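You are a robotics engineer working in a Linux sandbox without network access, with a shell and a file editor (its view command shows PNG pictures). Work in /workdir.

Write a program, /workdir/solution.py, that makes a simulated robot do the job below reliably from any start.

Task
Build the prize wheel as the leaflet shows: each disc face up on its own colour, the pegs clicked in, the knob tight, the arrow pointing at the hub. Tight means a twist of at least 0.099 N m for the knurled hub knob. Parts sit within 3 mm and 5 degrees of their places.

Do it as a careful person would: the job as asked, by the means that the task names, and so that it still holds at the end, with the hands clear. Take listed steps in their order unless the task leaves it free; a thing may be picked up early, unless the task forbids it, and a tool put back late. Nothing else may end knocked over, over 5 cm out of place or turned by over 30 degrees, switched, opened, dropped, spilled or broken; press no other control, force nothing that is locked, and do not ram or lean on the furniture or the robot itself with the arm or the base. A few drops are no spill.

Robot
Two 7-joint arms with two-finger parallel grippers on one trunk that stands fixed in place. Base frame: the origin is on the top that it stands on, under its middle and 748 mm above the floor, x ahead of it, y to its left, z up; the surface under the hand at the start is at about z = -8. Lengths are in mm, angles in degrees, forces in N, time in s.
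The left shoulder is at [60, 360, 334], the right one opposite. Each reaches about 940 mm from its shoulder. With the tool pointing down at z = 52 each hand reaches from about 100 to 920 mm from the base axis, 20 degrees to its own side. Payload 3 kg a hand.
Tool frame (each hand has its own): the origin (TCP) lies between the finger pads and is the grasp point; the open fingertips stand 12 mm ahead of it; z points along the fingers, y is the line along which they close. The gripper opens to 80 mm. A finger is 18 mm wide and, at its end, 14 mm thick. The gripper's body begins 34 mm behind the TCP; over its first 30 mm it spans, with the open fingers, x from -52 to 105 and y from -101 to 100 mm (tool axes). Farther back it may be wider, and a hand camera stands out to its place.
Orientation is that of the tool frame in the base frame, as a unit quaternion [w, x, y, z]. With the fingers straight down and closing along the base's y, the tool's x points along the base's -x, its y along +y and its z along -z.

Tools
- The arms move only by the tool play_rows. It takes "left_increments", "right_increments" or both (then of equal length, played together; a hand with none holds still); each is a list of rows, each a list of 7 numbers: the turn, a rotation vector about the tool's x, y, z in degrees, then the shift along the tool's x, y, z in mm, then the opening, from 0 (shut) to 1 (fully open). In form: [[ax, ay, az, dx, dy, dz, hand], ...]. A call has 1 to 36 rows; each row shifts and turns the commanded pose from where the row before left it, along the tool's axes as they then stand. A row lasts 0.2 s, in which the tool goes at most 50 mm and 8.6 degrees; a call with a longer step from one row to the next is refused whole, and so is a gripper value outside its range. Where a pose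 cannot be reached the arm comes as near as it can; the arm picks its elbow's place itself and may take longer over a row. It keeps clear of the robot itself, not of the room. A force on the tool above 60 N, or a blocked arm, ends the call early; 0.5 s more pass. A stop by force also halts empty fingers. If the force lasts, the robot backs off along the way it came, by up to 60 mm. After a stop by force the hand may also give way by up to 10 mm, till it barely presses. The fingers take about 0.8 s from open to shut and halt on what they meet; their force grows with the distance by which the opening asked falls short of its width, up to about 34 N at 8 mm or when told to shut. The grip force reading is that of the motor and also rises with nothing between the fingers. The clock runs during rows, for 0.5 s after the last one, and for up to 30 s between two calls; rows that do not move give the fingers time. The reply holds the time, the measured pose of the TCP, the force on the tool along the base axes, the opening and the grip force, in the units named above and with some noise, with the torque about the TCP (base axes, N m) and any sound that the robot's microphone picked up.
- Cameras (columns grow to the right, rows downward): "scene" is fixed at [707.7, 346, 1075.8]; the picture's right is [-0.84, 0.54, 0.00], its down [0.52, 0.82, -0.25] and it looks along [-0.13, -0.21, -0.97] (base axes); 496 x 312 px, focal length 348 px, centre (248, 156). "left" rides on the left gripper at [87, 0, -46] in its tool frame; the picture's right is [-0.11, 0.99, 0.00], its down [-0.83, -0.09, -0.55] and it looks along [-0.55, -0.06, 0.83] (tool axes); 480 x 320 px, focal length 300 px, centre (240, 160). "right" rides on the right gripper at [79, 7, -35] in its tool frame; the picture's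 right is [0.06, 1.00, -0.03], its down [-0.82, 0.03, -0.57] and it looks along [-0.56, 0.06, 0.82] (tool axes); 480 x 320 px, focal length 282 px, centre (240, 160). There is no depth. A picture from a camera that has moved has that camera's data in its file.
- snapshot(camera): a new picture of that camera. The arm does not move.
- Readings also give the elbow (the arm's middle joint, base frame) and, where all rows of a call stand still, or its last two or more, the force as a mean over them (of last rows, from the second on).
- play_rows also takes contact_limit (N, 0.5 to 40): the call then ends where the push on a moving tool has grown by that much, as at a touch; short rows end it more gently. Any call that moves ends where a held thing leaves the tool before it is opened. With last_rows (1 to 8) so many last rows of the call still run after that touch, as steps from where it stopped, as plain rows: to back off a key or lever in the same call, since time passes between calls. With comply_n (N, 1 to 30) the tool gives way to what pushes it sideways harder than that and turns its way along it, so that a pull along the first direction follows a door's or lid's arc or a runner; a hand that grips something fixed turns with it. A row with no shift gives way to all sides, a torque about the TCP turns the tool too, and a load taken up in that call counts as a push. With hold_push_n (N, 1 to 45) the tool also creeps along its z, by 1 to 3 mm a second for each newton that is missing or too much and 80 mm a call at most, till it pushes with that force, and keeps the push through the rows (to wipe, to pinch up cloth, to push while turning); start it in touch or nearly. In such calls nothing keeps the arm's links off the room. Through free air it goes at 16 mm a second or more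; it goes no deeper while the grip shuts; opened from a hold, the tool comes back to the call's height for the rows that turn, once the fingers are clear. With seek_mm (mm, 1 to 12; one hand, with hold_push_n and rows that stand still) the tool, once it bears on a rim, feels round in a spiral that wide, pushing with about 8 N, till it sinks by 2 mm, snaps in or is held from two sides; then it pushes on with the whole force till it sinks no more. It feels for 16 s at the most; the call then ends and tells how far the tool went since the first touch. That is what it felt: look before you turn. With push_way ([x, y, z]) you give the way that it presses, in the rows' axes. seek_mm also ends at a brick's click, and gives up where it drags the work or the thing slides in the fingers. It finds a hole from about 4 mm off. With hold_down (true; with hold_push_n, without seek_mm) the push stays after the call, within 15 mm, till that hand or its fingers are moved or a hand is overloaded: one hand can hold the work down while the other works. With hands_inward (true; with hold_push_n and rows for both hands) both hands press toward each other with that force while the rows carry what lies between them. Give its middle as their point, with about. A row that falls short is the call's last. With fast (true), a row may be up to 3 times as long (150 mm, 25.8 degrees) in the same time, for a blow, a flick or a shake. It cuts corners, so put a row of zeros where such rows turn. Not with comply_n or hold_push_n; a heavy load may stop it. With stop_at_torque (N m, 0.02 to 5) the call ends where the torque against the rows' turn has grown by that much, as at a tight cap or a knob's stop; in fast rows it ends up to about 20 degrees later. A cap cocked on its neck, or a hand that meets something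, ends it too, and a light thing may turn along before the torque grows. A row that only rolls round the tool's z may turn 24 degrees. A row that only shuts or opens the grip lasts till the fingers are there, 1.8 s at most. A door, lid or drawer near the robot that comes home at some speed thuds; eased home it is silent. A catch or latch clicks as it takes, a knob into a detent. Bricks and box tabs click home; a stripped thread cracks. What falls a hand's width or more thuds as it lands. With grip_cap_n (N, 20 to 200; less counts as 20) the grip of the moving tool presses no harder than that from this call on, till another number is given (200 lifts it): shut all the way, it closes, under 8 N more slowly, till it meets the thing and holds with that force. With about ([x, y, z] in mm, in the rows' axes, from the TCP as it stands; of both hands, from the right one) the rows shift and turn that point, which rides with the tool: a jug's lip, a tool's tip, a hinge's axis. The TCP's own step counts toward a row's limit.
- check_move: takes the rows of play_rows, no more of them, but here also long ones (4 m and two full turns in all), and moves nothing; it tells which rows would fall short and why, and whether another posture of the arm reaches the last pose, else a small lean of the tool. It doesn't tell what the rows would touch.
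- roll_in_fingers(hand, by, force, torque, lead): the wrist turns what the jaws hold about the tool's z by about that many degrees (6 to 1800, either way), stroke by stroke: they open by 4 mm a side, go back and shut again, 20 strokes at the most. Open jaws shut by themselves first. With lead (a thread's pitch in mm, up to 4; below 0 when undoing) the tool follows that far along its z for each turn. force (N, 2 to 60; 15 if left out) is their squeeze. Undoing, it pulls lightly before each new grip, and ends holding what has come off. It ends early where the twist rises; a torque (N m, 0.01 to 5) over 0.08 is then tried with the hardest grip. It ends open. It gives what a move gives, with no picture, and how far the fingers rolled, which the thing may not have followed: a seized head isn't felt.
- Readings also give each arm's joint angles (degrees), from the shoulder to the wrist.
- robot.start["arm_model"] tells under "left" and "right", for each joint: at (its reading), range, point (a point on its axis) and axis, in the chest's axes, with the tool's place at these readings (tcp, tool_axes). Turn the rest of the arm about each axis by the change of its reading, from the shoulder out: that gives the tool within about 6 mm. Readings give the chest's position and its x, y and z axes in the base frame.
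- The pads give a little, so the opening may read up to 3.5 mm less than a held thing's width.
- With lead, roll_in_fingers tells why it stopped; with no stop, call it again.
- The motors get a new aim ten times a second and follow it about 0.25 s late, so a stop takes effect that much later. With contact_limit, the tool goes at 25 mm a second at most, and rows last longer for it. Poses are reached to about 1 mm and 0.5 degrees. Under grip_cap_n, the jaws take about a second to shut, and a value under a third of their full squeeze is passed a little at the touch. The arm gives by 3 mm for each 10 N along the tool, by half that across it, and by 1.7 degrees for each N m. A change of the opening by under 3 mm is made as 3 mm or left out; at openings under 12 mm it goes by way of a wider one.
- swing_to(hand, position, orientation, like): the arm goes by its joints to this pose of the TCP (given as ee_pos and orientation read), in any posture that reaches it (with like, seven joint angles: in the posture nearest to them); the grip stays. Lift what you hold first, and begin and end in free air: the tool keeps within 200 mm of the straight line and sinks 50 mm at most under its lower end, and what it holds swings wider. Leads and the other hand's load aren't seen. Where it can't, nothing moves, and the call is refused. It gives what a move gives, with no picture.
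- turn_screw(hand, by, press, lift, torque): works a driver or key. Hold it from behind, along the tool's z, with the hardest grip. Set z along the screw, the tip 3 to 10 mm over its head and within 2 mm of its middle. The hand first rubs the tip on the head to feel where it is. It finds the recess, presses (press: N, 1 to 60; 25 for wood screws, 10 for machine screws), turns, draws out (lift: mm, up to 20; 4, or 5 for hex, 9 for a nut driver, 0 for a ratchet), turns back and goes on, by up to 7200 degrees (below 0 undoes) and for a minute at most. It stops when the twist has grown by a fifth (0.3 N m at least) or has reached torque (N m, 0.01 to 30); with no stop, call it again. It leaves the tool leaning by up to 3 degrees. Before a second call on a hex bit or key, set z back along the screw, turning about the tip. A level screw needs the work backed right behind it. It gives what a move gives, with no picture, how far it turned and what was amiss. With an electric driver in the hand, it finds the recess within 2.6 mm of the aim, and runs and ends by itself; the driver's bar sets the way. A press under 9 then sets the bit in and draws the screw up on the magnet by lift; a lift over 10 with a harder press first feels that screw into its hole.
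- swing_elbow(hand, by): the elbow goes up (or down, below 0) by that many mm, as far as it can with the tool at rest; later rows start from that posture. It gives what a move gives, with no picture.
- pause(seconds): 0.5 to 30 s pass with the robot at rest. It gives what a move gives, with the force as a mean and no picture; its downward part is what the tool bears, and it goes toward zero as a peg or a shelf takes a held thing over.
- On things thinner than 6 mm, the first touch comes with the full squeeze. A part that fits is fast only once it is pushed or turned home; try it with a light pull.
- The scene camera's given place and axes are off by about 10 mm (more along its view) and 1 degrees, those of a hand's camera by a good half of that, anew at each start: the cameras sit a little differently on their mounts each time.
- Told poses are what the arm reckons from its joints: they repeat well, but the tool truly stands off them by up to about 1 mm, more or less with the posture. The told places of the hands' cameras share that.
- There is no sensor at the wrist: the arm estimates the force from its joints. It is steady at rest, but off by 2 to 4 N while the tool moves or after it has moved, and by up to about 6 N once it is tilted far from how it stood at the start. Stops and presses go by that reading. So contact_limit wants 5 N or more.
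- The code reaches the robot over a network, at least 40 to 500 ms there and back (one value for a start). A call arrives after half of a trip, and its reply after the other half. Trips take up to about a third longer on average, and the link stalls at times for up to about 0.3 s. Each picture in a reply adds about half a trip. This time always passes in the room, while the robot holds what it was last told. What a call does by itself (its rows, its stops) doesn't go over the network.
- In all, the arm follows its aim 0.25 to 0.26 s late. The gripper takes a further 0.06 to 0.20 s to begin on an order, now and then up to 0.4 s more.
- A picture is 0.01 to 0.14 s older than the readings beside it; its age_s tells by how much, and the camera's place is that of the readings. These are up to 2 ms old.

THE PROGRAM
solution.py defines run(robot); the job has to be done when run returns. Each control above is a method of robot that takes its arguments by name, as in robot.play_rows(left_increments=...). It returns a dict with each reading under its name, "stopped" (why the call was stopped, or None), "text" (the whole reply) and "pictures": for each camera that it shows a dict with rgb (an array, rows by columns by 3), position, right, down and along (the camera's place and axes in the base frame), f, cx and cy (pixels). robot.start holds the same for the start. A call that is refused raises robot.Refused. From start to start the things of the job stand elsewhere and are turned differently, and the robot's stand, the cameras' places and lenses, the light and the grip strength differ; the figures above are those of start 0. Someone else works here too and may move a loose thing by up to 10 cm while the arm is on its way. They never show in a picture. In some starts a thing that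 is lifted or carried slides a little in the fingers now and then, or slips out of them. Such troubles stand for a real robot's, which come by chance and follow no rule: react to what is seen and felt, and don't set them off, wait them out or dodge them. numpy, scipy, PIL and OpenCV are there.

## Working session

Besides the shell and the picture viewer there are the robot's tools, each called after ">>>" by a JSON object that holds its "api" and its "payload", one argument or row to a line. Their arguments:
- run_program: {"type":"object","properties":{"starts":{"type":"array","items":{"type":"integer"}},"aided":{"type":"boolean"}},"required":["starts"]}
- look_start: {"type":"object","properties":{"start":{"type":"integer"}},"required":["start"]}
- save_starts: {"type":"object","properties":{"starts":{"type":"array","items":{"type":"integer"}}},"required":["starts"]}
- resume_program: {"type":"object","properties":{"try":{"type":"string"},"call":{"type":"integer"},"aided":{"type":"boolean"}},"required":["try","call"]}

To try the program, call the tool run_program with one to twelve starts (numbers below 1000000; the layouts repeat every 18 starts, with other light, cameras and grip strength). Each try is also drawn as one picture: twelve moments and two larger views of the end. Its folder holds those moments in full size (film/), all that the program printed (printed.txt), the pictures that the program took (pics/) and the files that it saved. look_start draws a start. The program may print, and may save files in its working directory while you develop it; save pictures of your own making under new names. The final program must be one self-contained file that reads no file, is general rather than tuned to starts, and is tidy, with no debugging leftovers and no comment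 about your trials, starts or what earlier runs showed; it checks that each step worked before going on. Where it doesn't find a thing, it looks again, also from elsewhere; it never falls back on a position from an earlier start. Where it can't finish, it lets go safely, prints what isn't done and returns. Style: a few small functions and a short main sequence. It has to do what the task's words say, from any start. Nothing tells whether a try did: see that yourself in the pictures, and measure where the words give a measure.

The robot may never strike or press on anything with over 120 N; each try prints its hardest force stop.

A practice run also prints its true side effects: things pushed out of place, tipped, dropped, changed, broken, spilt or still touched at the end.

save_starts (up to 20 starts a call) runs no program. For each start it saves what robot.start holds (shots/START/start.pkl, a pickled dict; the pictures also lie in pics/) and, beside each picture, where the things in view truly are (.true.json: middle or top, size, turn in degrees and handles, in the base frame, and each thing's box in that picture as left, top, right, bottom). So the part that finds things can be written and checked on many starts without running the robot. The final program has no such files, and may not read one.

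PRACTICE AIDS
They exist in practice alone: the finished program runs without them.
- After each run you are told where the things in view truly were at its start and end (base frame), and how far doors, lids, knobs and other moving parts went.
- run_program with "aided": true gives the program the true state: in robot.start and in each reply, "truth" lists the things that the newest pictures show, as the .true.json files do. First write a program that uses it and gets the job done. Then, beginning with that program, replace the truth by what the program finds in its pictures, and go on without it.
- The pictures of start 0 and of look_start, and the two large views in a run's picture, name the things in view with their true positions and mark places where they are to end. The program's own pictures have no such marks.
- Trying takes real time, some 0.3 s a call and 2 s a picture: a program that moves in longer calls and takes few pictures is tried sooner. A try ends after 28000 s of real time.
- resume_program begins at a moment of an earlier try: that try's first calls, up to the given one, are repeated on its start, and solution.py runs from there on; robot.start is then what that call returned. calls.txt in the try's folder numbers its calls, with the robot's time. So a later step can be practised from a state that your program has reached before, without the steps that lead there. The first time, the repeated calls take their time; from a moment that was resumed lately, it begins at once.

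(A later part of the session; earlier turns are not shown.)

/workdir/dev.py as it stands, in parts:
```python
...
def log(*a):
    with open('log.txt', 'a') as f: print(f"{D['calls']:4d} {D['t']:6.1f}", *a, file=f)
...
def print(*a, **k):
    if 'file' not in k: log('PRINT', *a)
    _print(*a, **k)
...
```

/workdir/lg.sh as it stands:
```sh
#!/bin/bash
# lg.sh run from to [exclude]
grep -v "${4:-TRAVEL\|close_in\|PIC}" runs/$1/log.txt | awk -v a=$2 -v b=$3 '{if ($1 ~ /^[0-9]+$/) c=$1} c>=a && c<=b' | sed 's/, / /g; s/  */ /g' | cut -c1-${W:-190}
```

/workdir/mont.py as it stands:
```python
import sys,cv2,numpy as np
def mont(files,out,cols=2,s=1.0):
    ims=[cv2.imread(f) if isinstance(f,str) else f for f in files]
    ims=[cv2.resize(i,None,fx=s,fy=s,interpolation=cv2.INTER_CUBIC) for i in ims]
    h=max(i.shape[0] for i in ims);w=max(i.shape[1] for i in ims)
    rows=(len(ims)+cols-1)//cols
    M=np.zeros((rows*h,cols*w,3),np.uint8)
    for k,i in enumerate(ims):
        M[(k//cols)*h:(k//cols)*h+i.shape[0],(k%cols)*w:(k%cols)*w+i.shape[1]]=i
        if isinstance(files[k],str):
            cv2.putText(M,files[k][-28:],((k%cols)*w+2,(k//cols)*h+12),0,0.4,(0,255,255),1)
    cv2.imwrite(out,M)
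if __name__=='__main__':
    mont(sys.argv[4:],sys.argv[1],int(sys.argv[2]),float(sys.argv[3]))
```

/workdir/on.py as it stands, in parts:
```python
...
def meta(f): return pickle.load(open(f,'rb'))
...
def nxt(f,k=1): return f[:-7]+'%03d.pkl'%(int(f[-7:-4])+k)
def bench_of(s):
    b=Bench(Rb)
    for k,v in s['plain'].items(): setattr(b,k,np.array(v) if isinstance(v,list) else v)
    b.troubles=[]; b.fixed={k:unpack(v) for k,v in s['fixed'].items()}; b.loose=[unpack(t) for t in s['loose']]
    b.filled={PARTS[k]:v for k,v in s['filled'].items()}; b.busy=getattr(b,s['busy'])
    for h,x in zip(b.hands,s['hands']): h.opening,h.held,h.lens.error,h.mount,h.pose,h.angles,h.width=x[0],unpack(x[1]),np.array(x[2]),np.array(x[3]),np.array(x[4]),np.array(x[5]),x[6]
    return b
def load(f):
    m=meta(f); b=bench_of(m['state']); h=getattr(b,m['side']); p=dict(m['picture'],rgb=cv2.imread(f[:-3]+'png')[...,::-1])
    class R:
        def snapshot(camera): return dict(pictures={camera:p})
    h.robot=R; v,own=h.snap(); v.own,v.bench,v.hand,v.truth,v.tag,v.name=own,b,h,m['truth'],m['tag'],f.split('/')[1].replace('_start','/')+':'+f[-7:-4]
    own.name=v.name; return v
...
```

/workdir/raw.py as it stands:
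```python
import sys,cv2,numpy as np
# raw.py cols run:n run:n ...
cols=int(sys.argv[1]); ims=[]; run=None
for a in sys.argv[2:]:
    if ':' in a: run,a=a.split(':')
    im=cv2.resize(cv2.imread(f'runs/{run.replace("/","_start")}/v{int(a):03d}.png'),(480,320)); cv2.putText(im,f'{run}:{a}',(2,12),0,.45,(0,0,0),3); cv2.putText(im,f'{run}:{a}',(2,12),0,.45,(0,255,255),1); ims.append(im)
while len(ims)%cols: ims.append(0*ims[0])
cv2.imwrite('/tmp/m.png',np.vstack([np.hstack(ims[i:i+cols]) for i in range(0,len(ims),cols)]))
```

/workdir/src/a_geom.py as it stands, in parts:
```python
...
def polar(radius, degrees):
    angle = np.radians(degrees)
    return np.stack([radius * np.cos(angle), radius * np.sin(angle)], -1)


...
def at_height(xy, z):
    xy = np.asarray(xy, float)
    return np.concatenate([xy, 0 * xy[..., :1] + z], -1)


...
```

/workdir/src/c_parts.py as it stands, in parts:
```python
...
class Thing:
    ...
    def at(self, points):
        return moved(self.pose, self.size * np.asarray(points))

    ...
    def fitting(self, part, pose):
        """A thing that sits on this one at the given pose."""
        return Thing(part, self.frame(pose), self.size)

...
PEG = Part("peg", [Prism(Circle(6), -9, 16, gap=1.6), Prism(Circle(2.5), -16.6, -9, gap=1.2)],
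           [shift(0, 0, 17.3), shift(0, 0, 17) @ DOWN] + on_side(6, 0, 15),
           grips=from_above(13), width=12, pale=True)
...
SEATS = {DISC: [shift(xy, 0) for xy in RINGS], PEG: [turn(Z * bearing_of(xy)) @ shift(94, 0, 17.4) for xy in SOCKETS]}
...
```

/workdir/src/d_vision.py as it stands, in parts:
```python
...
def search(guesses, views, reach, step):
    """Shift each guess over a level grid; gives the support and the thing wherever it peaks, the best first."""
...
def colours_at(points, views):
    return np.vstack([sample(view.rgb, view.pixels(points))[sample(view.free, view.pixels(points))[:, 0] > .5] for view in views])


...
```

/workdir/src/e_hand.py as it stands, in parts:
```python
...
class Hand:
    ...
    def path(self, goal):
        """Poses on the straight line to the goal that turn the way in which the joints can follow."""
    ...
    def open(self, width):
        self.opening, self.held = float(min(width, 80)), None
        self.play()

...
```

```bash
cd /workdir && cat on.py; cat t35.py
```

```text
# harness for views saved by dev.py
import glob,pickle,time,sys,os
os.environ['OMP_NUM_THREADS']='1'; os.environ['OPENBLAS_NUM_THREADS']='1'
for f in sorted(glob.glob('src/*.py')): exec(compile(open(f).read(),f,'exec'))
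from mont import mont
np.set_printoptions(suppress=True,precision=2,linewidth=200)
PARTS={p.name:p for p in list(globals().values()) if isinstance(p,Part)}
def unpack(t): return t and Thing(PARTS[t[0]],np.array(t[1]),t[2],tuple(unpack(x) for x in t[3]),t[4],t[5])
START=pickle.load(open(sorted(glob.glob('shots/*/start.pkl'))[0],'rb'))
class Rb: start=START
def meta(f): return pickle.load(open(f,'rb'))
def shots(pattern,tag=''): return [f for f in sorted(glob.glob(f'runs/{pattern}/v*.pkl')) if tag in meta(f)['tag']]
def nxt(f,k=1): return f[:-7]+'%03d.pkl'%(int(f[-7:-4])+k)
def bench_of(s):
    b=Bench(Rb)
    for k,v in s['plain'].items(): setattr(b,k,np.array(v) if isinstance(v,list) else v)
    b.troubles=[]; b.fixed={k:unpack(v) for k,v in s['fixed'].items()}; b.loose=[unpack(t) for t in s['loose']]
    b.filled={PARTS[k]:v for k,v in s['filled'].items()}; b.busy=getattr(b,s['busy'])
    for h,x in zip(b.hands,s['hands']): h.opening,h.held,h.lens.error,h.mount,h.pose,h.angles,h.width=x[0],unpack(x[1]),np.array(x[2]),np.array(x[3]),np.array(x[4]),np.array(x[5]),x[6]
    return b
def load(f):
    m=meta(f); b=bench_of(m['state']); h=getattr(b,m['side']); p=dict(m['picture'],rgb=cv2.imread(f[:-3]+'png')[...,::-1])
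    class R:
        def snapshot(camera): return dict(pictures={camera:p})
    h.robot=R; v,own=h.snap(); v.own,v.bench,v.hand,v.truth,v.tag,v.name=own,b,h,m['truth'],m['tag'],f.split('/')[1].replace('_start','/')+':'+f[-7:-4]
    own.name=v.name; return v
def true(v,name,near=None):
    T=[t for t in v.truth if name in t['name']]
    return T if near is None else min(T,key=lambda t:np.linalg.norm(near-t['centre']),default=None)
def draw(things,v,size=320,whole=False,label='',margin=1.4):
    uv=np.vstack([v.outline(t)[1] for t in things]+[np.zeros((0,2))]); W=H=size
    if whole or not len(uv): sc=size/320; c=v.intrinsics[:2,2]; W=size*3//2
    else: c=(uv.min(0)+uv.max(0))/2; sc=size/(np.ptp(uv,axis=0).max()*margin)
    o=np.array([W,H])/2
    im=cv2.convertScaleAbs(cv2.warpAffine((v.rgb*(.8+.2*v.free[...,None]))[...,::-1].copy(),np.c_[np.eye(2)*sc,o-sc*c],(W,H),flags=cv2.INTER_CUBIC),alpha=1.15)
    for p in np.clip((uv-c)*sc+o,-99,9999): cv2.circle(im,(int(p[0]*16),int(p[1]*16)),12,(255,255,0),-1,cv2.LINE_AA,4)
    for i,l in enumerate((v.name+' '+label).split('\n')):
        cv2.putText(im,l,(2,12+13*i),0,.42,(0,0,0),3,cv2.LINE_AA); cv2.putText(im,l,(2,12+13*i),0,.42,(0,255,255),1,cv2.LINE_AA)
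    return im
TABLE=[-8.0,-6.3,-6.2,-3.9,-6.0,-9.2,-2.5,-.7,-5,-7.4,-7.8,-8.1,-3.8,-8.6,-.1,-2.3,-5.8,-.1]
def layout(f): return int(f.split('_start')[1].split('/')[0])%18
def starts():
    import json; out={}
    for f in sorted(glob.glob('shots/*/**/*.true.json',recursive=True),key=lambda f:int(f.split('/')[1])):
        T=json.load(open(f)); T=[v for v in T.values() if isinstance(v,list) and v and isinstance(v[0],dict)]
        d=out.setdefault(int(f.split('/')[1]),{})
        for t in (T[0] if T else []): d[(t['name'],tuple(t.get('centre',())))]=t
    return {k:list(v.values()) for k,v in out.items()}
from on import *
import re
F=[f for f in shots('02[479]*','take.find.look_round') if 'look_round' in meta(nxt(f))['tag'] and os.path.exists(nxt(f,2))] if 0 else []
for run in sorted(glob.glob('runs/02[479]_*')):
    last=[]
    for l in open(run+'/log.txt'):
        if ' PIC ' in l: last.append(int(l.split()[3]))
        if ' INSPECT ' in l: F.append((f'{run}/v{last[-2]:03d}.pkl',l))
n=bad=0
for f,l in F[int(sys.argv[1])::2]:
    V=[load(f),load(nxt(f))]; b=V[1].bench; p=np.array(re.search(r'guess \[([^]]*)\]',l).group(1).split(),float)
    g=min(b.loose,key=lambda t:np.linalg.norm(t.place-p)); b.loose.remove(g); b.missed={g.part} if g.part is not WHEEL or g.tilt>2 or g.place[2]>b.table+23 else set()
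    if b.missed=={WHEEL}: continue
    t=b.inspect(g,V); old=re.search(r'-> \S+ \[([^]]*)\] tilt (\d+)',l); n+=1
    if bool(t)!=bool(old) or t and (np.linalg.norm(t.place-np.array(old.group(1).split(),float))>1.5 or abs(t.tilt-int(old.group(2)))>5 or t.face_down):
        bad+=1; print(V[0].name,g.part.name,t and f'{np.round(t.place)} {t.tilt:.0f} c {certainty(t,V):.2f} fd {t.face_down}','| was',re.sub(r' +',' ',l.split('->')[1].strip())[:90],flush=True)
print(n,bad)
```

```bash
cd /workdir && grep -H "left the tool" runs/0[123]*/log.txt | sed 's/runs.//; s/.log.txt//; s/, / /g; s/  */ /g; s/q \[[^]]*\]//' | cut -c1-170
```

```text
016_start19: 35 69.5 r travel.fly 17 [483.4 28.9 107.4] F [-0.4 -0.9 -0.8] w 18.9  {'stopped': 'the held thing left the tool; the commanded pose is now the measured o'}
016_start19: 35 69.5 PRINT Mishap: stopped in row 16 (right hand): the held thing left the tool; the commanded pose is now the measured one
016_start24: 59 122.4 r pick.move 4 [514.9 -205.0 57.7] F [-0.9 -1.0 -2.0] w 0.0  {'stopped': 'the held thing left the tool; the commanded pose is now the measured o'}
017_start19: 87 161.5 r travel.fly 12 [649.5 -122.2 104.9] F [-0.8 -0.3 1.3] w 0.0  {'stopped': 'the held thing left the tool; the commanded pose is now the measured o'}
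021_start19: 320 655.4 l travel.fly 15 [552.6 94.4 109.2] F [-2.6 0.4 0.7] w 0.0  {'stopped': 'the held thing left the tool; the commanded pose is now the measured o'}
024_start9: 83 171.2 r grasp.move 3 [563.2 -268.8 42.1] F [1.4 -0.4 0.1] w 0.0  {'stopped': 'the held thing left the tool; the commanded pose is now the measured o'}
024_start9: 407 901.3 l travel.fly 16 [548.4 300.4 55.1] F [0.8 0.4 1.0] w 0.0  {'stopped': 'the held thing left the tool; the commanded pose is now the measured o'}
027_start23: 453 837.6 l lay_down.feel_to 11 [600.3 440.0 14.2] F [1.3 -2.4 2.9] w 9.9  {'stopped': 'the held thing left the tool; the commanded pose is now the measured 
027_start32: 62 110.9 r travel.fly 11 [477.8 -226.9 126.1] F [0.2 -0.2 0.3] w 0.0  {'stopped': 'the held thing left the tool; the commanded pose is now the measured o'}
```

```bash
cd /workdir && W=170 ./lg.sh 032_start40 515 551 "TRAVEL\|close_in\|fly" | sed 's/q \[[^]]*\]//' | head -50
```

```text
 518 1058.4 r lower.feel_to 8 [399.0 30.9 78.1] F [0.5 0.1 2.3] w 10.9  {'stopped': 'TOUCH'}
 518 1058.4 LOWER 7.8 off [-0.1 0.5]
 519 1059.3 r click.move 1 [398.9 30.9 77.2] F [0.1 0.4 7.4] w 10.9  
 520 1060.2 r click.move 1 [398.9 31.3 76.9] F [-0.5 -1.4 14.3] w 10.9  
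 521 1061.1 r click.move 1 [398.8 31.5 77.0] F [-1.1 -1.4 21.2] w 10.9  
 522 1062.0 r click.move 1 [399.1 32.0 76.8] F [-1.4 -1.2 25.4] w 10.9  
 523 1063.0 r click.move 1 [400.3 32.0 76.4] F [1.2 -0.2 29.4] w 10.9  
 524 1063.8 r click.move 1 [401.5 32.2 75.7] F [3.2 -1.0 34.8] w 10.9  
 525 1064.8 r click.move 1 [402.6 32.3 74.8] F [6.5 0.3 38.1] w 10.9  
 526 1065.7 r click.move 1 [403.2 32.4 74.1] F [7.6 -0.7 43.0] w 10.9  
 527 1066.6 r click.move 1 [403.0 31.8 69.0] F [10.2 2.6 38.1] w 11.2  
 528 1067.5 r ease_off.move 1 [401.9 30.3 69.5] F [11.5 2.5 12.6] w 11.2  
 529 1068.4 r ease_off.move 1 [401.6 30.0 69.5] F [10.2 1.5 6.1] w 11.2  
 530 1070.9 r let_go.open 1 [401.8 30.0 70.3] F [1.0 0.6 0.4] w 20.1  
 531 1072.0 r let_go.move 2 [397.7 29.7 106.7] F [0.1 1.3 -0.6] w 20.1  
 532 1073.1 r press_head.open 1 [397.8 29.7 106.7] F [0.2 1.2 -0.7] w 0.0  
 536 1078.0 r lower.feel_to 7 [397.9 30.7 89.5] F [0.8 0.6 3.6] w 0.0  {'stopped': 'TOUCH'}
 536 1078.0 LOWER 6.9 off [0.1 1. ]
 537 1078.9 r click.move 1 [397.6 30.1 88.6] F [0.9 0.6 7.9] w 0.0  
 538 1079.9 r click.move 1 [398.7 30.9 88.4] F [1.9 0.0 13.1] w 0.0  
 539 1080.8 r click.move 1 [398.9 30.8 88.2] F [3.0 -0.1 17.8] w 0.0  
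 540 1081.7 r click.move 1 [399.5 30.2 87.9] F [5.0 1.0 23.6] w 0.0  
 541 1082.6 r click.move 1 [400.8 31.0 87.4] F [7.5 0.0 29.3] w 0.0  
 542 1083.5 r click.move 1 [401.5 31.1 87.2] F [9.2 0.2 33.1] w 0.0  
 543 1084.4 r click.move 1 [402.7 31.2 86.6] F [10.9 1.1 37.2] w 0.0  
 544 1085.3 r click.move 1 [403.4 31.4 86.3] F [14.1 0.9 42.2] w 0.0  
 545 1086.2 r click.move 1 [404.7 31.7 85.8] F [16.7 1.4 46.0] w 0.0  
 546 1087.1 r click.move 1 [407.3 31.1 84.7] F [21.4 1.7 47.9] w 0.0  
 547 1088.0 r ease_off.move 1 [400.9 31.0 87.2] F [7.3 -0.2 25.7] w 0.0  
 548 1089.0 r ease_off.move 1 [398.1 30.3 88.1] F [2.4 0.6 9.4] w 0.0  
 549 1089.9 r ease_off.move 1 [397.5 30.7 88.4] F [1.6 0.3 4.2] w 0.0  
 550 1091.0 r press_head.move 2 [397.6 29.0 116.2] F [-0.1 0.1 -0.8] w 0.0  
 550 1091.0 PRINT Mishap: the peg did not click in
 551 1092.1 r recover.move 2 [397.6 29.7 146.8] F [0.2 0.2 -0.7] w 0.0  
 551 1092.1 ===== pegs_are_in
```

```bash
cd /workdir && W=150 ./lg.sh 032_start40 490 632 "TRAVEL\|close_in\|fly\|move \|open " | sed 's/q \[[^]]*\]//' | grep -v "^ *0\.[0-9]* hue" | grep -v "look$" | head -50;  grep "PIC" runs/032_start40/log.txt | awk '$1>=505 && $1<=560' | cut -c1-70 | tr '\n' ';' | sed 's/  */ /g'
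```

```text
 491 1012.4 INSPECT guess [572.4 255.4 12.9] 0.36 -> peg [572.9 255.2 12.9] tilt 90 ERR [-0.1 -0.8 -0.1] true tilt 90 rim pe c 0.36
 493 1016.0 PIC 125 left place_peg.take.pick
 497 1021.4 l grasp.feel_to 5 [565.9 257.2 20.8] F [-1.3 0.4 2.7] w 22.4  
 499 1024.0 PICK held [-6.7 0. 8. ] [ 0.2 -90. 0.1]
 505 1037.7 r hand_over.feel_to 7 [501.3 277.3 120.9] F [0.6 -0.7 0.9] w 25.8  
 511 1047.0 l travel.unwind 0 [501.0 321.0 193.4] F [-0.4 -0.7 0.2] w 25.8  
 514 1053.0 PIC 126 right place_peg.hover.hover
 514 1053.0 HOVER goal [399.1 30.4 70.3] x [-1. -0.1 -0. ] crowd 0.1 held [-0.1 0. 17.4] peg [398.5 30.6 77.2] tilt 0 ERR [1.5 0.6 0.2] true tilt 0 ri
 518 1058.4 r lower.feel_to 8 [399.0 30.9 78.1] F [0.5 0.1 2.3] w 10.9  {'stopped': 'TOUCH'}
 518 1058.4 LOWER 7.8 off [-0.1 0.5]
 536 1078.0 r lower.feel_to 7 [397.9 30.7 89.5] F [0.8 0.6 3.6] w 0.0  {'stopped': 'TOUCH'}
 536 1078.0 LOWER 6.9 off [0.1 1. ]
 550 1091.0 PRINT Mishap: the peg did not click in
 551 1092.1 ===== pegs_are_in
 555 1098.0 VIEW_WHEEL wheel [496.7 38.6 34.8] tilt 0 ERR [-1.3 0.6 0.2] true tilt 0 six-co yaw 94.7 sup 0.63
 555 1098.0 TAKE_STOCK {'disc': [3 4 5 1 2 0] 'peg': [2 3]}
 562 1111.1 l travel.unwind 0 [405.3 76.8 193.7] F [-2.0 -0.1 1.8] w 25.8  
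 565 1117.1 r travel.unwind 0 [479.7 -409.6 239.6] F [0.2 0.5 -0.4] w 0.0  
 567 1120.2 SCAN 
 572 1140.7 INSPECT guess [618. 293.4 12.9] 0.35 -> peg [617.9 293.5 12.9] tilt 90 ERR [-0.1 -0.5 -0.1] true tilt 90 rim pe c 0.35
 574 1144.1 PIC 134 left place_peg.take.pick
 578 1149.7 l grasp.feel_to 6 [611.5 296.7 21.0] F [-1.1 -0.6 1.3] w 22.8  
 580 1152.3 PICK held [-7. 0. 8.1] [ -0.4 -89.7 -0.2]
 586 1165.6 r hand_over.feel_to 7 [499.7 277.7 145.7] F [1.6 -0.3 0.9] w 25.8  
 592 1173.1 l travel.unwind 0 [499.2 321.1 193.5] F [1.3 -3.4 0.4] w 25.8  
 595 1179.9 PIC 135 right place_peg.hover.hover
 595 1179.9 HOVER goal [399.1 30.4 69.6] x [1. 0.1 0. ] crowd 7.5 held [ 0.3 0. 16.7] peg [400.6 31. 86.8] tilt 0 ERR [-1.4 -0. -0.2] true tilt 3 rim 
 599 1185.8 r lower.feel_to 7 [397.0 28.1 56.2] F [1.0 -0.6 1.1] w 10.9  {'heard': 'pop'}
 599 1185.8 LOWER -13.4 off [-2.1 -2.3]
 601 1188.3 ===== pegs_are_in
 605 1195.8 VIEW_WHEEL wheel [496.3 38.5 34.8] tilt 0 ERR [-0.7 0.5 0.2] true tilt 0 six-co yaw 95.0 sup 0.64
 605 1195.8 TAKE_STOCK {'disc': [3 4 5 1 2 0] 'peg': [2 3 1]}
 610 1206.2 INSPECT guess [682.2 241.3 12.9] 0.32 -> peg [682.4 241.7 12.9] tilt 90 ERR [ 0.4 -0.3 -0.1] true tilt 90 rim pe c 0.35
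 612 1212.7 PIC 140 left place_peg.take.pick
 616 1218.2 l grasp.feel_to 6 [687.3 238.3 20.2] F [-1.5 0.8 0.3] w 22.8  
 618 1220.6 PICK held [-6.4 0. 7.3] [ -0. -89.9 -0.1]
 624 1234.7 r hand_over.feel_to 7 [501.0 276.1 121.4] F [1.0 -1.0 0.8] w 25.8  
 630 1244.9 l travel.unwind 0 [499.7 320.6 193.5] F [-0.1 -3.4 -0.7] w 25.8  
 632 1250.9 DROP peg 93.88877153266827 [550.9 131.3 127. ]
 514 1053.0 PIC 126 right place_peg.hover.hover; 553 1095.1 PIC 127 right pegs_are_in.take_stock.view_wheel.look; 555 1098.0 PIC 128 right pegs_are_in.take_stock.view_wheel.look; 557 1101.2 PIC 129 right place_peg.take.find.scan.look; 560 1108.4 PIC 130 left place_peg.take.find.scan.look;
```

```bash
cd /workdir && W=190 ./lg.sh 032_start40 593 601 "TRAVEL" | sed 's/q \[[^]]*\]//'; ./py raw.py 3 032/40:126 127 128 135 136 137
```

```text
 593 1176.3 l travel.fly 12 [480.0 530.3 240.3] F [-0.3 -1.5 0.7] w 25.8  
 594 1179.9 r travel.fly 14 [400.3 30.9 103.5] F [-2.3 -1.1 19.9] w 10.9  {'heard': 'snap'}
 595 1179.9 PIC 135 right place_peg.hover.hover
 595 1179.9 HOVER goal [399.1 30.4 69.6] x [1. 0.1 0. ] crowd 7.5 held [ 0.3 0. 16.7] peg [400.6 31. 86.8] tilt 0 ERR [-1.4 -0. -0.2] true tilt 3 rim pe
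 596 1181.4 r close_in.move 2 [402.1 31.8 94.4] F [2.7 0.2 26.5] w 11.6  
 597 1182.5 r close_in.move 2 [398.4 30.5 84.0] F [-0.1 0.2 21.9] w 11.2  
 598 1183.6 r close_in.move 2 [396.8 29.8 80.2] F [-2.4 -0.5 17.3] w 10.9  
 599 1185.8 r lower.feel_to 7 [397.0 28.1 56.2] F [1.0 -0.6 1.1] w 10.9  {'heard': 'pop'}
 599 1185.8 LOWER -13.4 off [-2.1 -2.3]
 600 1187.2 r let_go.open 1 [397.0 28.1 56.2] F [1.1 -0.6 0.9] w 20.1  
 601 1188.3 r let_go.move 2 [396.6 28.0 95.2] F [0.8 -0.8 -1.1] w 20.1  
 601 1188.3 ===== pegs_are_in
```

View /tmp/m.png

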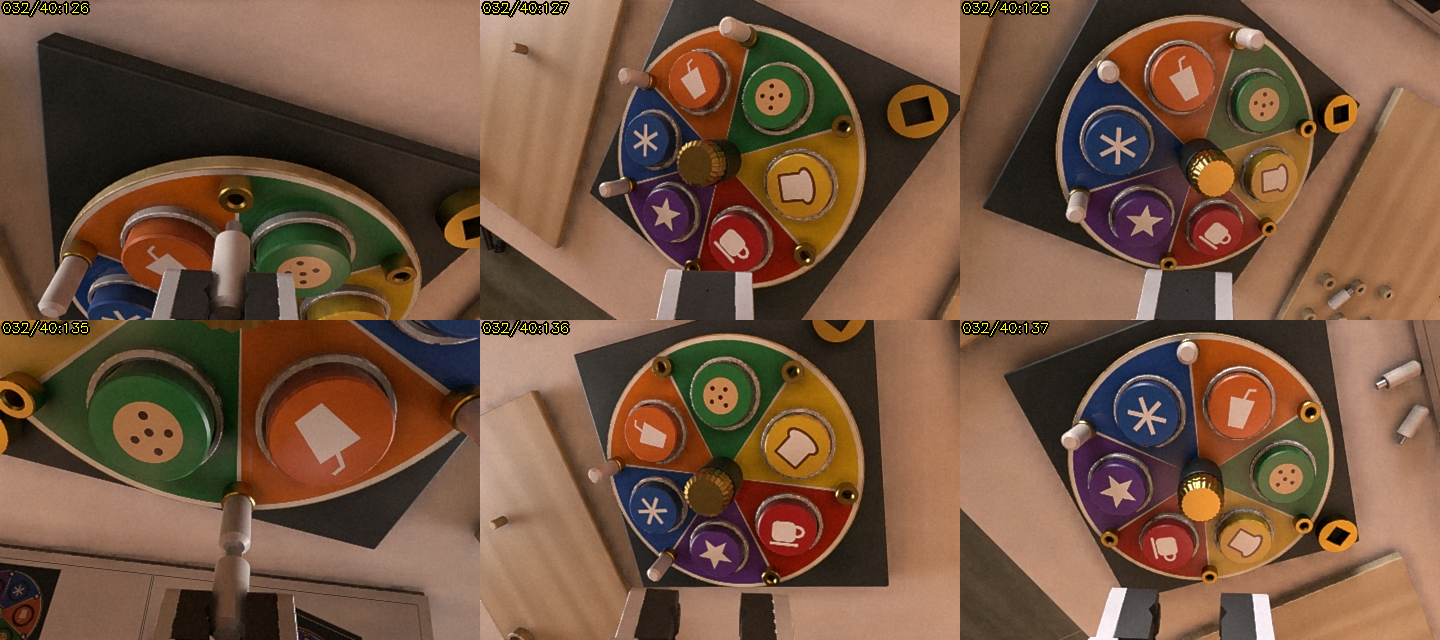

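```bash
cd /workdir; cat > t36.py <<'E'
import glob,re,numpy as np
np.set_printoptions(suppress=True,precision=1,linewidth=200)
R=[]
for f in sorted(glob.glob('runs/02[479]_*/log.txt')+glob.glob('runs/032_*/log.txt')):
    cur=[];start=None;head=False
    for l in open(f):
        m=re.search(r' ([lr]) (\S+) \d+ \[([^]]*)\] F \[([^]]*)\]',l)
        if 'HOVER' in l: hx=re.search(r' x \[([^]]*)\]',l).group(1).split()[:2]; e=re.search(r'ERR \[([^]]*)\]',l); head=False
        if not m: continue
        p=np.array(m.group(3).split(','),float);F=np.array(m.group(4).split(','),float)
        if 'press_head.open' in l: head=True
        if m.group(2)=='click.move': cur.append((p,F,'snap' in l,m.group(1)))
        else:
            if cur:
                k=int(np.argmax([c[1][2] for c in cur]))
                R.append((f[5:-8],cur[0][3],head,start,cur[k][0]-start,cur[k][1],cur[-1][2],cur[-1][0]-start,len(cur)))
            cur=[];start=p
for side in 'lr':
  for head in (0,1):
    S=[r for r in R if r[1]==side and r[2]==head]
    if not S: continue
    print(side,'head' if head else 'held',len(S),'snapped',sum(r[6] for r in S),'drift',np.mean([r[4] for r in S],0),np.std([r[4] for r in S],0),'F',np.mean([r[5] for r in S],0),np.std([r[5] for r in S],0))
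for r in R:
    if not r[6] or r[2] or np.hypot(*r[4][:2])>2.5: print(*r)
E
./py t36.py
```

```text
l held 27 snapped 26 drift [-0.5  0.3 -4. ] [0.6 0.6 2.3] F [-0.8  0.6 20.1] [ 2.   2.  11.3]
r held 107 snapped 83 drift [-0.1 -0.3 -3.8] [0.9 0.7 2.1] F [ 0.1 -0.9 25.5] [ 2.3  2.  15.2]
r head 2 snapped 0 drift [ 5.2 -0.3 -4.4] [4.2 0.7 0.4] F [10.2 -0.3 42.5] [11.2  2.   5.3]
024_start12 r False [559.3  42.3  70.6] [-0.9 -0.1 -2.2] [-8.1 -2.  47.6] False [-0.9 -0.1 -2.2] 9
027_start21 l False [530.8  24.9  68. ] [ 0.8  1.5 -1.8] [-5.7  5.5 48.2] False [ 0.8  1.5 -1.8] 8
027_start23 r False [549.   48.7  70.5] [ 0.7  0.2 -2.3] [-0.9  0.4 50.5] False [ 0.7  0.2 -2.3] 10
027_start23 r False [547.5  50.2  70.3] [ 0.9  0.7 -2.5] [ 0.8 -0.3 49.8] False [ 0.9  0.7 -2.5] 10
027_start23 r False [550.6  48.2  70.6] [ 0.7  0.4 -2.7] [ 2.7 -1.3 50.8] False [ 0.7  0.4 -2.7] 10
027_start23 r False [549.6  52.1  70.2] [ 0.8  0.4 -2.4] [ 0.   0.8 49.4] False [ 0.8  0.4 -2.4] 10
027_start23 r False [549.2  48.5  70.6] [ 0.3  0.6 -2.8] [ 0.2 -0.6 50.9] False [ 0.3  0.6 -2.8] 10
027_start23 r False [546.6  52.9  70.3] [ 0.3 -0.3 -2.7] [-1.4  0.3 48.5] False [ 0.3 -0.3 -2.7] 10
027_start23 r False [551.8  48.9  70.1] [ 0.8  0.3 -3.2] [-0.7 -1.3 49.9] False [ 0.8  0.3 -3.2] 10
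027_start23 r False [542.2  30.6  69.9] [ 1.4  2.2 -2.7] [-2.6 -3.  48. ] False [ 1.4  2.2 -2.7] 10
027_start23 r False [541.3  27.4  70. ] [ 1.3  0.2 -3.3] [-1.8 -1.1 47.1] False [ 1.3  0.2 -3.3] 10
027_start23 r False [538.8  29.1  70.1] [ 1.   0.1 -3.2] [-2.2  0.1 47. ] False [ 1.   0.1 -3.2] 10
027_start23 r False [540.   28.1  70.1] [ 0.9  0.3 -3.3] [-1.3 -1.4 47.9] False [ 0.9  0.3 -3.3] 10
027_start23 r False [541.6  31.5  70.3] [ 1.6  0.5 -3.2] [-3. -1. 49.] False [ 1.6  0.5 -3.2] 10
027_start23 r False [543.   27.2  70.2] [ 1.2  0.7 -3.4] [-2.4 -0.3 49.3] False [ 1.2  0.7 -3.4] 10
027_start23 r False [537.  30.  70.] [ 0.6  0.7 -3.1] [-1.4  0.4 48.5] False [ 0.6  0.7 -3.1] 10
027_start23 r False [554.5  47.8  82.1] [ 2.1  0.  -1.7] [ 2.4 -2.3 49.1] False [ 2.1  0.  -1.7] 10
027_start23 r False [554.9  49.8  82. ] [ 1.1 -0.7 -1.4] [ 2.  -0.2 51. ] False [ 1.1 -0.7 -1.4] 10
027_start23 r False [547.7  52.1  74.9] [ 0.9 -0.8 -1.7] [-0.7 -2.1 47.5] False [ 0.9 -0.8 -1.7] 9
027_start23 r False [547.5  46.3  69.9] [ 1.4  1.  -2.7] [-0.3 -0.8 49.1] False [ 1.4  1.  -2.7] 10
027_start23 r False [549.6  47.7  70.3] [ 0.9  0.7 -2.7] [-0.6 -0.5 49.1] False [ 0.9  0.7 -2.7] 10
027_start23 r False [555.6  62.   82. ] [ 1.5  1.1 -1.3] [ 2.4 -1.2 47.2] False [ 1.5  1.1 -1.3] 9
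027_start23 r False [558.2  64.6  82.3] [ 1.9 -0.1 -1.9] [ 1.6 -1.8 49.8] False [ 1.9 -0.1 -1.9] 10
027_start23 r False [551.1  64.2  74.9] [ 2.   0.3 -2. ] [-0.6 -1.  45.3] False [ 1.1  0.  -6.9] 14
027_start23 r True [552.3  64.1  70. ] [ 0.9 -1.1 -3.9] [-1.  -2.2 37.2] False [ -4.9  -4.4 -25.7] 9
032_start40 r False [399.   30.9  78.1] [ 4.2  1.5 -4. ] [ 7.6 -0.7 43. ] False [ 4.   0.9 -9.1] 9
032_start40 r True [397.9  30.7  89.5] [ 9.4  0.4 -4.8] [21.4  1.7 47.9] False [ 9.4  0.4 -4.8] 10
```

```bash
cd /workdir && cat > t37.py <<'E'
from on import *
import re
R=[]
for run in sorted(glob.glob('runs/02[479]_*')+glob.glob('runs/032_*')):
    last=[]
    for l in open(run+'/log.txt'):
        if ' PIC ' in l: last.append(int(l.split()[3]))
        if ' TAKE_STOCK ' in l:
            f=f'{run}/v{last[-2]:03d}.pkl'
            if not os.path.exists(nxt(f,2)): continue
            V=[load(f),load(nxt(f))]; b=bench_of(meta(nxt(f,2))['state']); w=b.fixed['wheel']
            for k in range(6):
                peg=w.fitting(PEG,SEATS[PEG][k]); row=[]
                for v in V:
                    c=colours_at(peg.at(at_height(polar(np.linspace(0,2,20),np.arange(20)*77),-7.5)),[v])
                    row.append(np.median(c,0) if len(c)>10 else np.full(3,np.nan))
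                R.append((V[0].name,k,k in b.filled[PEG],np.array(row)))
pickle.dump(R,open('/tmp/pale.pkl','wb'))
E
time ./py t37.py; cat > t38.py <<'E'
import pickle,numpy as np
np.set_printoptions(suppress=True,precision=2,linewidth=200)
R=pickle.load(open('/tmp/pale.pkl','rb'))
for name,fn in dict(minc=lambda c:c.min(1),pale=lambda c:c.min(1)-.42*c.max(1),p3=lambda c:c.min(1)-.25*c.max(1)).items():
  for full in (0,1):
    x=np.array([fn(r[3]) for r in R if r[2]==full]); print(name,full,len(x),'single',np.nanpercentile(x,[0,.2,1,5,50,95,99,99.8,100]),'mean',np.nanpercentile(np.nanmean(x,1),[0,.2,1,3,5,50,95,99,99.8,100]))
print([(r[0],r[1],r[2],r[3].min(1).round()) for r in R if (np.nanmean(r[3].min(1))>45)!=r[2]][:60])
E
./py t38.py 2>&1 | sed 's/array//g' | cut -c1-2500
```

```text
/workdir/t38.py:6: RuntimeWarning: Mean of empty slice
  x=np.([fn(r[3]) for r in R if r[2]==full]); print(name,full,len(x),'single',np.nanpercentile(x,[0,.2,1,5,50,95,99,99.8,100]),'mean',np.nanpercentile(np.nanmean(x,1),[0,.2,1,3,5,50,95,99,99.8,100]))
/workdir/t38.py:7: RuntimeWarning: Mean of empty slice
  print([(r[0],r[1],r[2],r[3].min(1).round()) for r in R if (np.nanmean(r[3].min(1))>45)!=r[2]][:60])
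minc 0 1410 single [  0.     0.     0.     0.     1.27  15.71  28.06  70.85 172.17] mean [  0.     0.     0.     0.     0.     2.4   11.84  18.42  60.14 123.2 ]
minc 1 594 single [  0.     0.04   0.75  46.79  91.44 171.05 198.44 223.63 251.78] mean [  0.22   0.28   0.9   55.06  66.64  95.73 136.73 157.48 183.99 193.87]
pale 0 1410 single [-36.21 -33.05 -31.06 -26.44 -14.19  -1.75   5.82  21.18  86.2 ] mean [-28.58 -27.96 -26.68 -24.57 -23.   -13.82  -6.39  -3.47  14.89  52.68]
pale 1 594 single [-23.57 -16.85  -8.01   1.06  32.04  84.85 105.44 121.13 144.82] mean [-23.57 -12.16  -9.66  10.64  14.24  34.57  61.63  76.85  94.13  95.55]
p3 0 1410 single [-20.   -18.71 -16.59 -14.06  -7.54   2.95  13.71  41.02 121.  ] mean [-15.89 -14.85 -14.03 -12.82 -12.16  -7.18  -0.72   3.19  33.2   81.23]
p3 1 594 single [-13.61 -10.    -4.41  21.4   57.69 117.47 142.95 161.97 188.11] mean [-13.61  -7.08  -5.48  29.35  36.43  59.77  91.68 108.29 131.06 132.29]
[('027/23:111', 3, False, ([107., 118.], dtype=float32)), ('027/23:121', 3, False, ([59., 85.], dtype=float32)), ('027/23:136', 3, False, ([35., 67.], dtype=float32)), ('027/23:145', 3, False, ([41., 68.], dtype=float32)), ('027/23:159', 3, False, ([40., 75.], dtype=float32)), ('027/23:204', 3, True, ([ 1., nan])), ('032/40:127', 1, False, ([ 74., 172.], dtype=float32)), ('032/40:136', 1, True, ([0., 1.], dtype=float32)), ('032/40:141', 1, True, ([0., 3.], dtype=float32)), ('032/40:153', 1, True, ([1., 1.], dtype=float32)), ('032/40:170', 1, True, ([2., 0.], dtype=float32)), ('032/40:190', 1, True, ([nan,  1.])), ('032/40:212', 1, True, ([0., 1.], dtype=float32)), ('032/40:224', 1, True, ([0., 0.], dtype=float32)), ('032/40:255', 1, True, ([1., 1.], dtype=float32)), ('032/40:263', 1, True, ([2., 1.], dtype=float32)), ('032/40:272',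 1, True, ([0., 1.], dtype=float32)), ('032/40:274', 1, True, ([1., 0.], dtype=float32)), ('032/45:144', 3, True, ([nan, nan]))]
real	0m8.081s
user	0m5.490s
sys	0m0.374s
```

```bash
cd /workdir; W=190 ./lg.sh 032_start45 768 830 "TRAVEL\|close_in" | sed 's/F \[[^]]*\] w//' | grep -v "PIC.*look_round" | head -70
```

```text
 768 1308.4 PIC 175 right set_post.take.pick
 772 1315.0 r grasp.feel_to 15 [540.8 -348.4 52.9]  29.3 q [-20 139 22 20 -50] 
 773 1316.1 r grip.open 1 [540.7 -348.4 52.8]  15.1 q [-20 139 22 20 -50] 
 774 1317.3 r grasp.move 3 [540.8 -348.3 77.1]  15.1 q [-23 140 19 23 -47] 
 774 1317.3 PICK held [-0.1 0. 48.8] [ 0.2 180. -0.2]
 775 1319.5 r travel.fly 8 [523.0 -224.9 114.1]  15.1 q [-23 141 11 28 -18] 
 775 1319.5 DROP post 409.1902470478705 [ 523. -224.9 114.1]
 776 1320.5 r hover.open 1 [523.0 -225.0 114.1]  23.0 q [-23 141 11 28 -18] 
 777 1321.7 r hover.open 1 [523.0 -225.0 114.1]  0.0 q [-23 141 11 28 -18] 
 777 1321.7 PRINT Mishap: the post was dropped on purpose
 778 1322.6 r recover.move 2 [523.6 -225.1 143.5]  0.0 q [-25 141 7 32 -14] 
 778 1322.6 ===== post_stands
 779 1327.4 r travel.fly 20 [454.1 95.3 218.9]  0.0 q [ -7 126 -62 33 -125] 
 780 1327.4 PIC 176 right post_stands.view_wheel.look
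 781 1332.2 r travel.fly 20 [526.6 16.0 229.0]  0.0 q [-16 105 28 68 -9] 
 782 1332.2 PIC 177 right post_stands.view_wheel.look
 782 1332.2 VIEW_WHEEL wheel [525. 63.1 29.6] tilt 0 ERR [-0. 0.1 0. ] true tilt 0 six-co yaw 132.2 sup 0.55
 783 1337.3 r travel.fly 20 [400.2 201.5 166.1]  0.0 q [ -3 105 -57 53 -118] {'stopped': 'the arm was blocked; the commanded pose is now the measured one'}
 783 1337.3 PRINT Mishap: stopped in row 18 (right hand): the arm was blocked; the commanded pose is now the measured one
 784 1338.2 r recover.move 2 [379.4 205.9 187.6]  0.0 q [ -2 106 -56 56 -119] 
 784 1338.2 ===== post_stands
 785 1342.9 r travel.fly 19 [514.9 97.9 231.0]  0.0 q [-25 107 22 49 87] 
 786 1342.9 PIC 178 right post_stands.view_wheel.look
 787 1346.4 r travel.fly 13 [468.0 37.8 224.3]  0.0 q [-12 121 -20 49 -37] 
 788 1346.4 PIC 179 right post_stands.view_wheel.look
 788 1346.4 VIEW_WHEEL wheel [524.9 63. 29.6] tilt 0 ERR [-0.1 -0. 0. ] true tilt 0 six-co yaw 132.3 sup 0.57
 789 1350.9 r travel.fly 14 [420.4 207.1 173.9]  0.0 q [ 7 108 -44 37 -181] 
 791 1354.9 r travel.fly 16 [461.5 125.9 174.7]  0.0 q [ -7 114 44 41 -12] 
 792 1354.9 VIEW_FIXTURE post's socket [468.6 180.9 9.5] tilt 0[([226.0 226.0 71.0] [-7.0 63.0])]
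 793 1358.7 r travel.fly 14 [480.0 -409.7 238.9]  0.0 q [-29 149 -11 45 1] 
 794 1361.5 l travel.fly 11 [468.1 198.6 170.4]  25.0 q [ 12 125 5 73 16] 
 795 1361.5 PIC 182 left set_post.take.find.scan.look
 796 1363.5 l travel.fly 6 [401.1 238.8 171.8]  25.0 q [ 11 140 6 69 12] 
 797 1363.5 PIC 183 left set_post.take.find.scan.look
 798 1365.5 l travel.fly 6 [402.0 159.9 171.8]  25.0 q [ 16 135 10 70 20] 
 799 1365.5 PIC 184 left set_post.take.find.scan.look
 799 1365.5 SCAN 
 0.15 hue 18 post [ 507.3 -106.9 -7.5] tilt 0 ERR [-15.7 118.1 -11.6] true tilt 0 pointe
 0.20 hue 12 post [515.3 193.5 17. ] tilt 90 ERR [ 25.3 406.9 -22. ] true tilt 0 pointe
 0.16 hue 12 post [325.9 174.3 0. ] tilt 90 ERR [-200.4 364.6 -39. ] true tilt 0 pointe
 0.14 hue 26 post [503.7 181.9 11.5] tilt 90 ERR [ 13.6 395.2 -27.5] true tilt 0 pointe
 0.14 hue 28 post [487.4 186. 37.1] tilt 90 ERR [ -2.8 399.2 -1.9] true tilt 0 pointe
 0.12 hue 15 post [448.6 198.7 37.1] tilt 90 ERR [-40.8 414. -1.9] true tilt 0 pointe
 0.12 hue 24 post [440.8 112. 37.1] tilt 90 ERR [-85.2 302.2 -1.9] true tilt 0 pointe
 800 1390.3 l travel.fly 10 [540.1 203.8 109.7]  25.0 q [ 15 138 -11 24 -59] 
 802 1393.5 l travel.fly 12 [530.1 166.7 108.9]  25.0 q [ -2 135 -4 30 52] 
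 803 1393.5 INSPECT guess [515.3 193.5 17. ] 0.20 -> None 
 804 1397.7 l travel.fly 11 [336.2 170.4 90.4]  25.0 q [ 17 159 33 34 -42] 
 806 1401.2 l travel.fly 13 [343.0 100.0 83.9]  25.0 q [ 10 140 0 52 84] 
 807 1401.2 INSPECT guess [325.9 174.3 0. ] 0.16 -> None 
 808 1406.0 l travel.fly 13 [478.9 531.2 240.1]  25.0 q [-23 144 -5 45 -19] 
 809 1408.9 r travel.fly 11 [511.3 -46.4 140.2]  0.0 q [ -7 112 -7 61 60] 
 811 1411.9 r travel.fly 11 [480.4 -131.5 151.5]  0.0 q [ 6 144 11 28 -40] 
 812 1411.9 INSPECT guess [ 507.3 -106.9 -7.5] 0.15 -> None 
 813 1415.8 r travel.fly 10 [479.1 -410.0 239.3]  0.0 q [ -8 149 -2 45 -5] 
 814 1419.0 l travel.fly 13 [420.3 91.2 128.8]  25.0 q [ 9 148 -8 25 -11] 
 816 1421.9 l travel.fly 10 [444.0 32.7 121.4]  25.0 q [ -1 116 -6 66 69] 
 817 1421.9 INSPECT guess [440.8 112. 37.1] 0.12 -> None 
 818 1426.2 l travel.fly 11 [323.2 91.7 101.3]  25.0 q [ 17 157 49 28 -24] 
 820 1429.7 l travel.fly 13 [328.2 14.2 95.0]  25.0 q [ 7 129 -4 58 78] 
 821 1429.7 INSPECT guess [325.1 93.5 11.5] 0.12 -> None 
 822 1433.7 l travel.fly 11 [424.3 170.1 104.3]  25.0 q [ 5 156 -8 18 -20] 
 824 1437.0 l travel.fly 12 [435.4 132.6 103.4]  25.0 q [ -3 147 -2 27 89] 
 825 1437.0 INSPECT guess [431.4 122.5 11.5] 0.10 -> None 
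 826 1440.4 l travel.fly 9 [454.0 214.0 172.0]  25.0 q [ -2 128 7 73 13] 
 827 1440.4 PIC 197 left set_post.take.find.scan.look
 828 1442.5 l travel.fly 7 [393.1 343.3 171.3]  25.0 q [ -9 145 -2 68 4] 
 829 1442.5 PIC 198 left set_post.take.find.scan.look
 830 1444.7 l travel.fly 7 [443.7 463.0 172.1]  25.0 q [-16 134 -8 70 -7] 
```

```bash
cd /workdir; grep -H "blocked\|above 60\|force on the tool" runs/0[23]*/log.txt | sed 's/runs.//; s/.log.txt//; s/, / /g; s/  */ /g' | cut -c1-170; cat > t39.py <<'E'
import glob,re,numpy as np,collections
np.set_printoptions(suppress=True,precision=2,linewidth=200)
D=collections.defaultdict(list)
for f in sorted(glob.glob('runs/02[479]_*/log.txt')+glob.glob('runs/03*/log.txt')):
    for l in open(f):
        m=re.search(r'INSPECT guess \[[^]]*\] (\S+) -> (\S+) \[[^]]*\] tilt (\d+)(?: ERR \[([^]]*)\] true tilt (\d+))?.* c (\S+)',l)
        if m:
            ok=None if not m.group(4) else np.linalg.norm(np.array(m.group(4).split(),float))<8
            D[m.group(2),ok].append((float(m.group(1)),float(m.group(6)),int(m.group(3)),int(m.group(5) or -1),f[5:-8]))
for k,v in sorted(D.items(),key=str):
    a=np.array([x[:2] for x in v]); s=a[a[:,0]<1,0]
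    print(k,len(v),'scan',np.percentile(s,[0,5,25,50,100]) if len(s) else '','insp',np.percentile(a[:,1],[0,5,25,50,100]))
print([x for x in D['knob',True] if abs(x[2]-x[3])>5 or x[3]>5]); print([x for x in D['post',True] if x[1]<.25 or x[3]>5])
print([x for p in ('disc','arrow','peg','bearing') for x in D[p,True] if abs(x[2]-x[3])>7 and abs(180-x[2]-x[3])>7])
E
./py t39.py
```

```text
023_start19: 480 876.3 r click.press 3 [561.7 -24.0 85.8] F [-0.2 -2.4 6.3] w 3.4 q [ -4 116 4 32 -84] {'stopped': 'the force on the tool passed its limit at 60 N (the re
024_start12: 517 1233.7 r hand_over.move 3 [494.9 259.5 130.9] F [2.8 0.9 2.4] w 20.2 q [19 95 63 16 -8] {'stopped': 'the force on the tool passed its limit at 74 N (the 
024_start12: 595 1421.0 r travel.fly 16 [271.7 -17.8 97.7] F [0.9 1.5 0.9] w 25.0 q [ 47 155 -19 20 -108] {'stopped': 'the arm was blocked (forearm on something outside);
024_start12: 595 1421.0 PRINT Mishap: stopped in row 15 (right hand): the arm was blocked (forearm on something outside); the commanded pose is now the measured one
027_start23: 817 1236.3 r close_in.move 2 [554.1 47.6 82.1] F [-1.0 -0.5 2.7] w 10.2 q [ 14 107 -14 36 -114] {'stopped': 'the force on the tool passed its limit at 66 N (
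027_start23: 836 1252.3 r close_in.move 2 [554.7 49.6 82.0] F [0.1 1.1 5.0] w 10.2 q [ 15 107 -15 37 -115] {'stopped': 'the force on the tool passed its limit at 64 N (th
027_start23: 919 1327.0 r lower.feel_to 13 [555.6 62.0 82.0] F [1.1 0.0 6.7] w 10.2 q [ 15 104 -15 38 -122] {'stopped': 'the force on the tool passed its limit at 63 N (t
027_start23: 936 1341.3 r close_in.move 2 [557.6 63.7 82.2] F [-0.8 -0.5 6.2] w 10.2 q [ 16 104 -16 39 -123] {'stopped': 'the force on the tool passed its limit at 62 N (
027_start23: 966 1366.3 r click.move 1 [551.9 63.8 69.2] F [-0.7 1.2 6.2] w 10.2 q [ 17 105 -18 36 -122] {'stopped': 'the force on the tool passed its limit at 88 N (the 
032_start40:1117 2196.1 l close_in.move 2 [328.9 100.2 27.8] F [-0.9 -0.5 1.3] w 37.1 q [ 12 156 -33 7 -115] {'stopped': 'the arm was blocked; the commanded pose is now t
032_start40:1118 2197.6 l close_in.move 2 [328.8 99.5 22.2] F [-0.4 -0.2 1.7] w 37.1 q [ 10 156 -35 6 -114] {'stopped': 'the arm was blocked (forearm on something outside
032_start40:1119 2199.2 l grasp.feel_to 6 [329.4 99.4 15.3] F [-1.1 -0.6 1.5] w 37.1 q [ 8 155 -36 5 -112] {'stopped': 'the arm was blocked; the commanded pose is now the
032_start40:1140 2244.6 l grasp.feel_to 6 [328.9 100.2 17.6] F [-1.3 -0.1 1.2] w 37.1 q [ 6 156 -33 4 -114] {'stopped': 'the arm was blocked; the commanded pose is now th
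032_start45: 783 1337.3 r travel.fly 20 [400.2 201.5 166.1] F [0.6 -1.1 1.7] w 0.0 q [ -3 105 -57 53 -118] {'stopped': 'the arm was blocked; the commanded pose is now the
032_start45: 783 1337.3 PRINT Mishap: stopped in row 18 (right hand): the arm was blocked; the commanded pose is now the measured one
('arrow', np.True_) 28 scan [0.35 0.37 0.45 0.5  0.6 ] insp [0.29 0.35 0.42 0.46 0.56]
('bearing', np.True_) 32 scan [0.46 0.46 0.52 0.55 0.65] insp [0.37 0.41 0.45 0.49 0.56]
('disc', np.True_) 131 scan [0.27 0.43 0.54 0.6  0.76] insp [0.32 0.39 0.47 0.51 0.64]
('knob', None) 58 scan [0.16 0.18 0.34 0.39 0.56] insp [0.28 0.31 0.39 0.43 0.51]
('knob', np.True_) 12 scan [0.37 0.37 0.4  0.41 0.52] insp [0.33 0.34 0.4  0.42 0.52]
('peg', np.False_) 9 scan [0.17 0.17 0.23 0.28 0.42] insp [0.21 0.21 0.26 0.3  0.36]
('peg', np.True_) 187 scan [0.19 0.26 0.32 0.35 0.45] insp [0.21 0.25 0.3  0.33 0.41]
('post', np.False_) 5 scan [0.14 0.14 0.15 0.15 0.17] insp [0.12 0.12 0.14 0.15 0.19]
('post', np.True_) 20 scan [0.15 0.22 0.25 0.28 0.32] insp [0.23 0.23 0.28 0.29 0.35]
('wheel', np.True_) 33 scan [0.   0.   0.   0.   0.65] insp [0.28 0.52 0.54 0.56 0.62]
[(0.41, 0.33, 180, 180, '031_start36')]
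[(0.3, 0.23, 0, 0, '024_start13'), (0.28, 0.23, 0, 0, '027_start33'), (0.23, 0.23, 0, 0, '027_start34'), (0.31, 0.28, 90, 90, '032_start47')]
[(0.27, 0.32, 22, 90, '029_start41'), (0.2, 0.24, 102, 112, '024_start7')]
```

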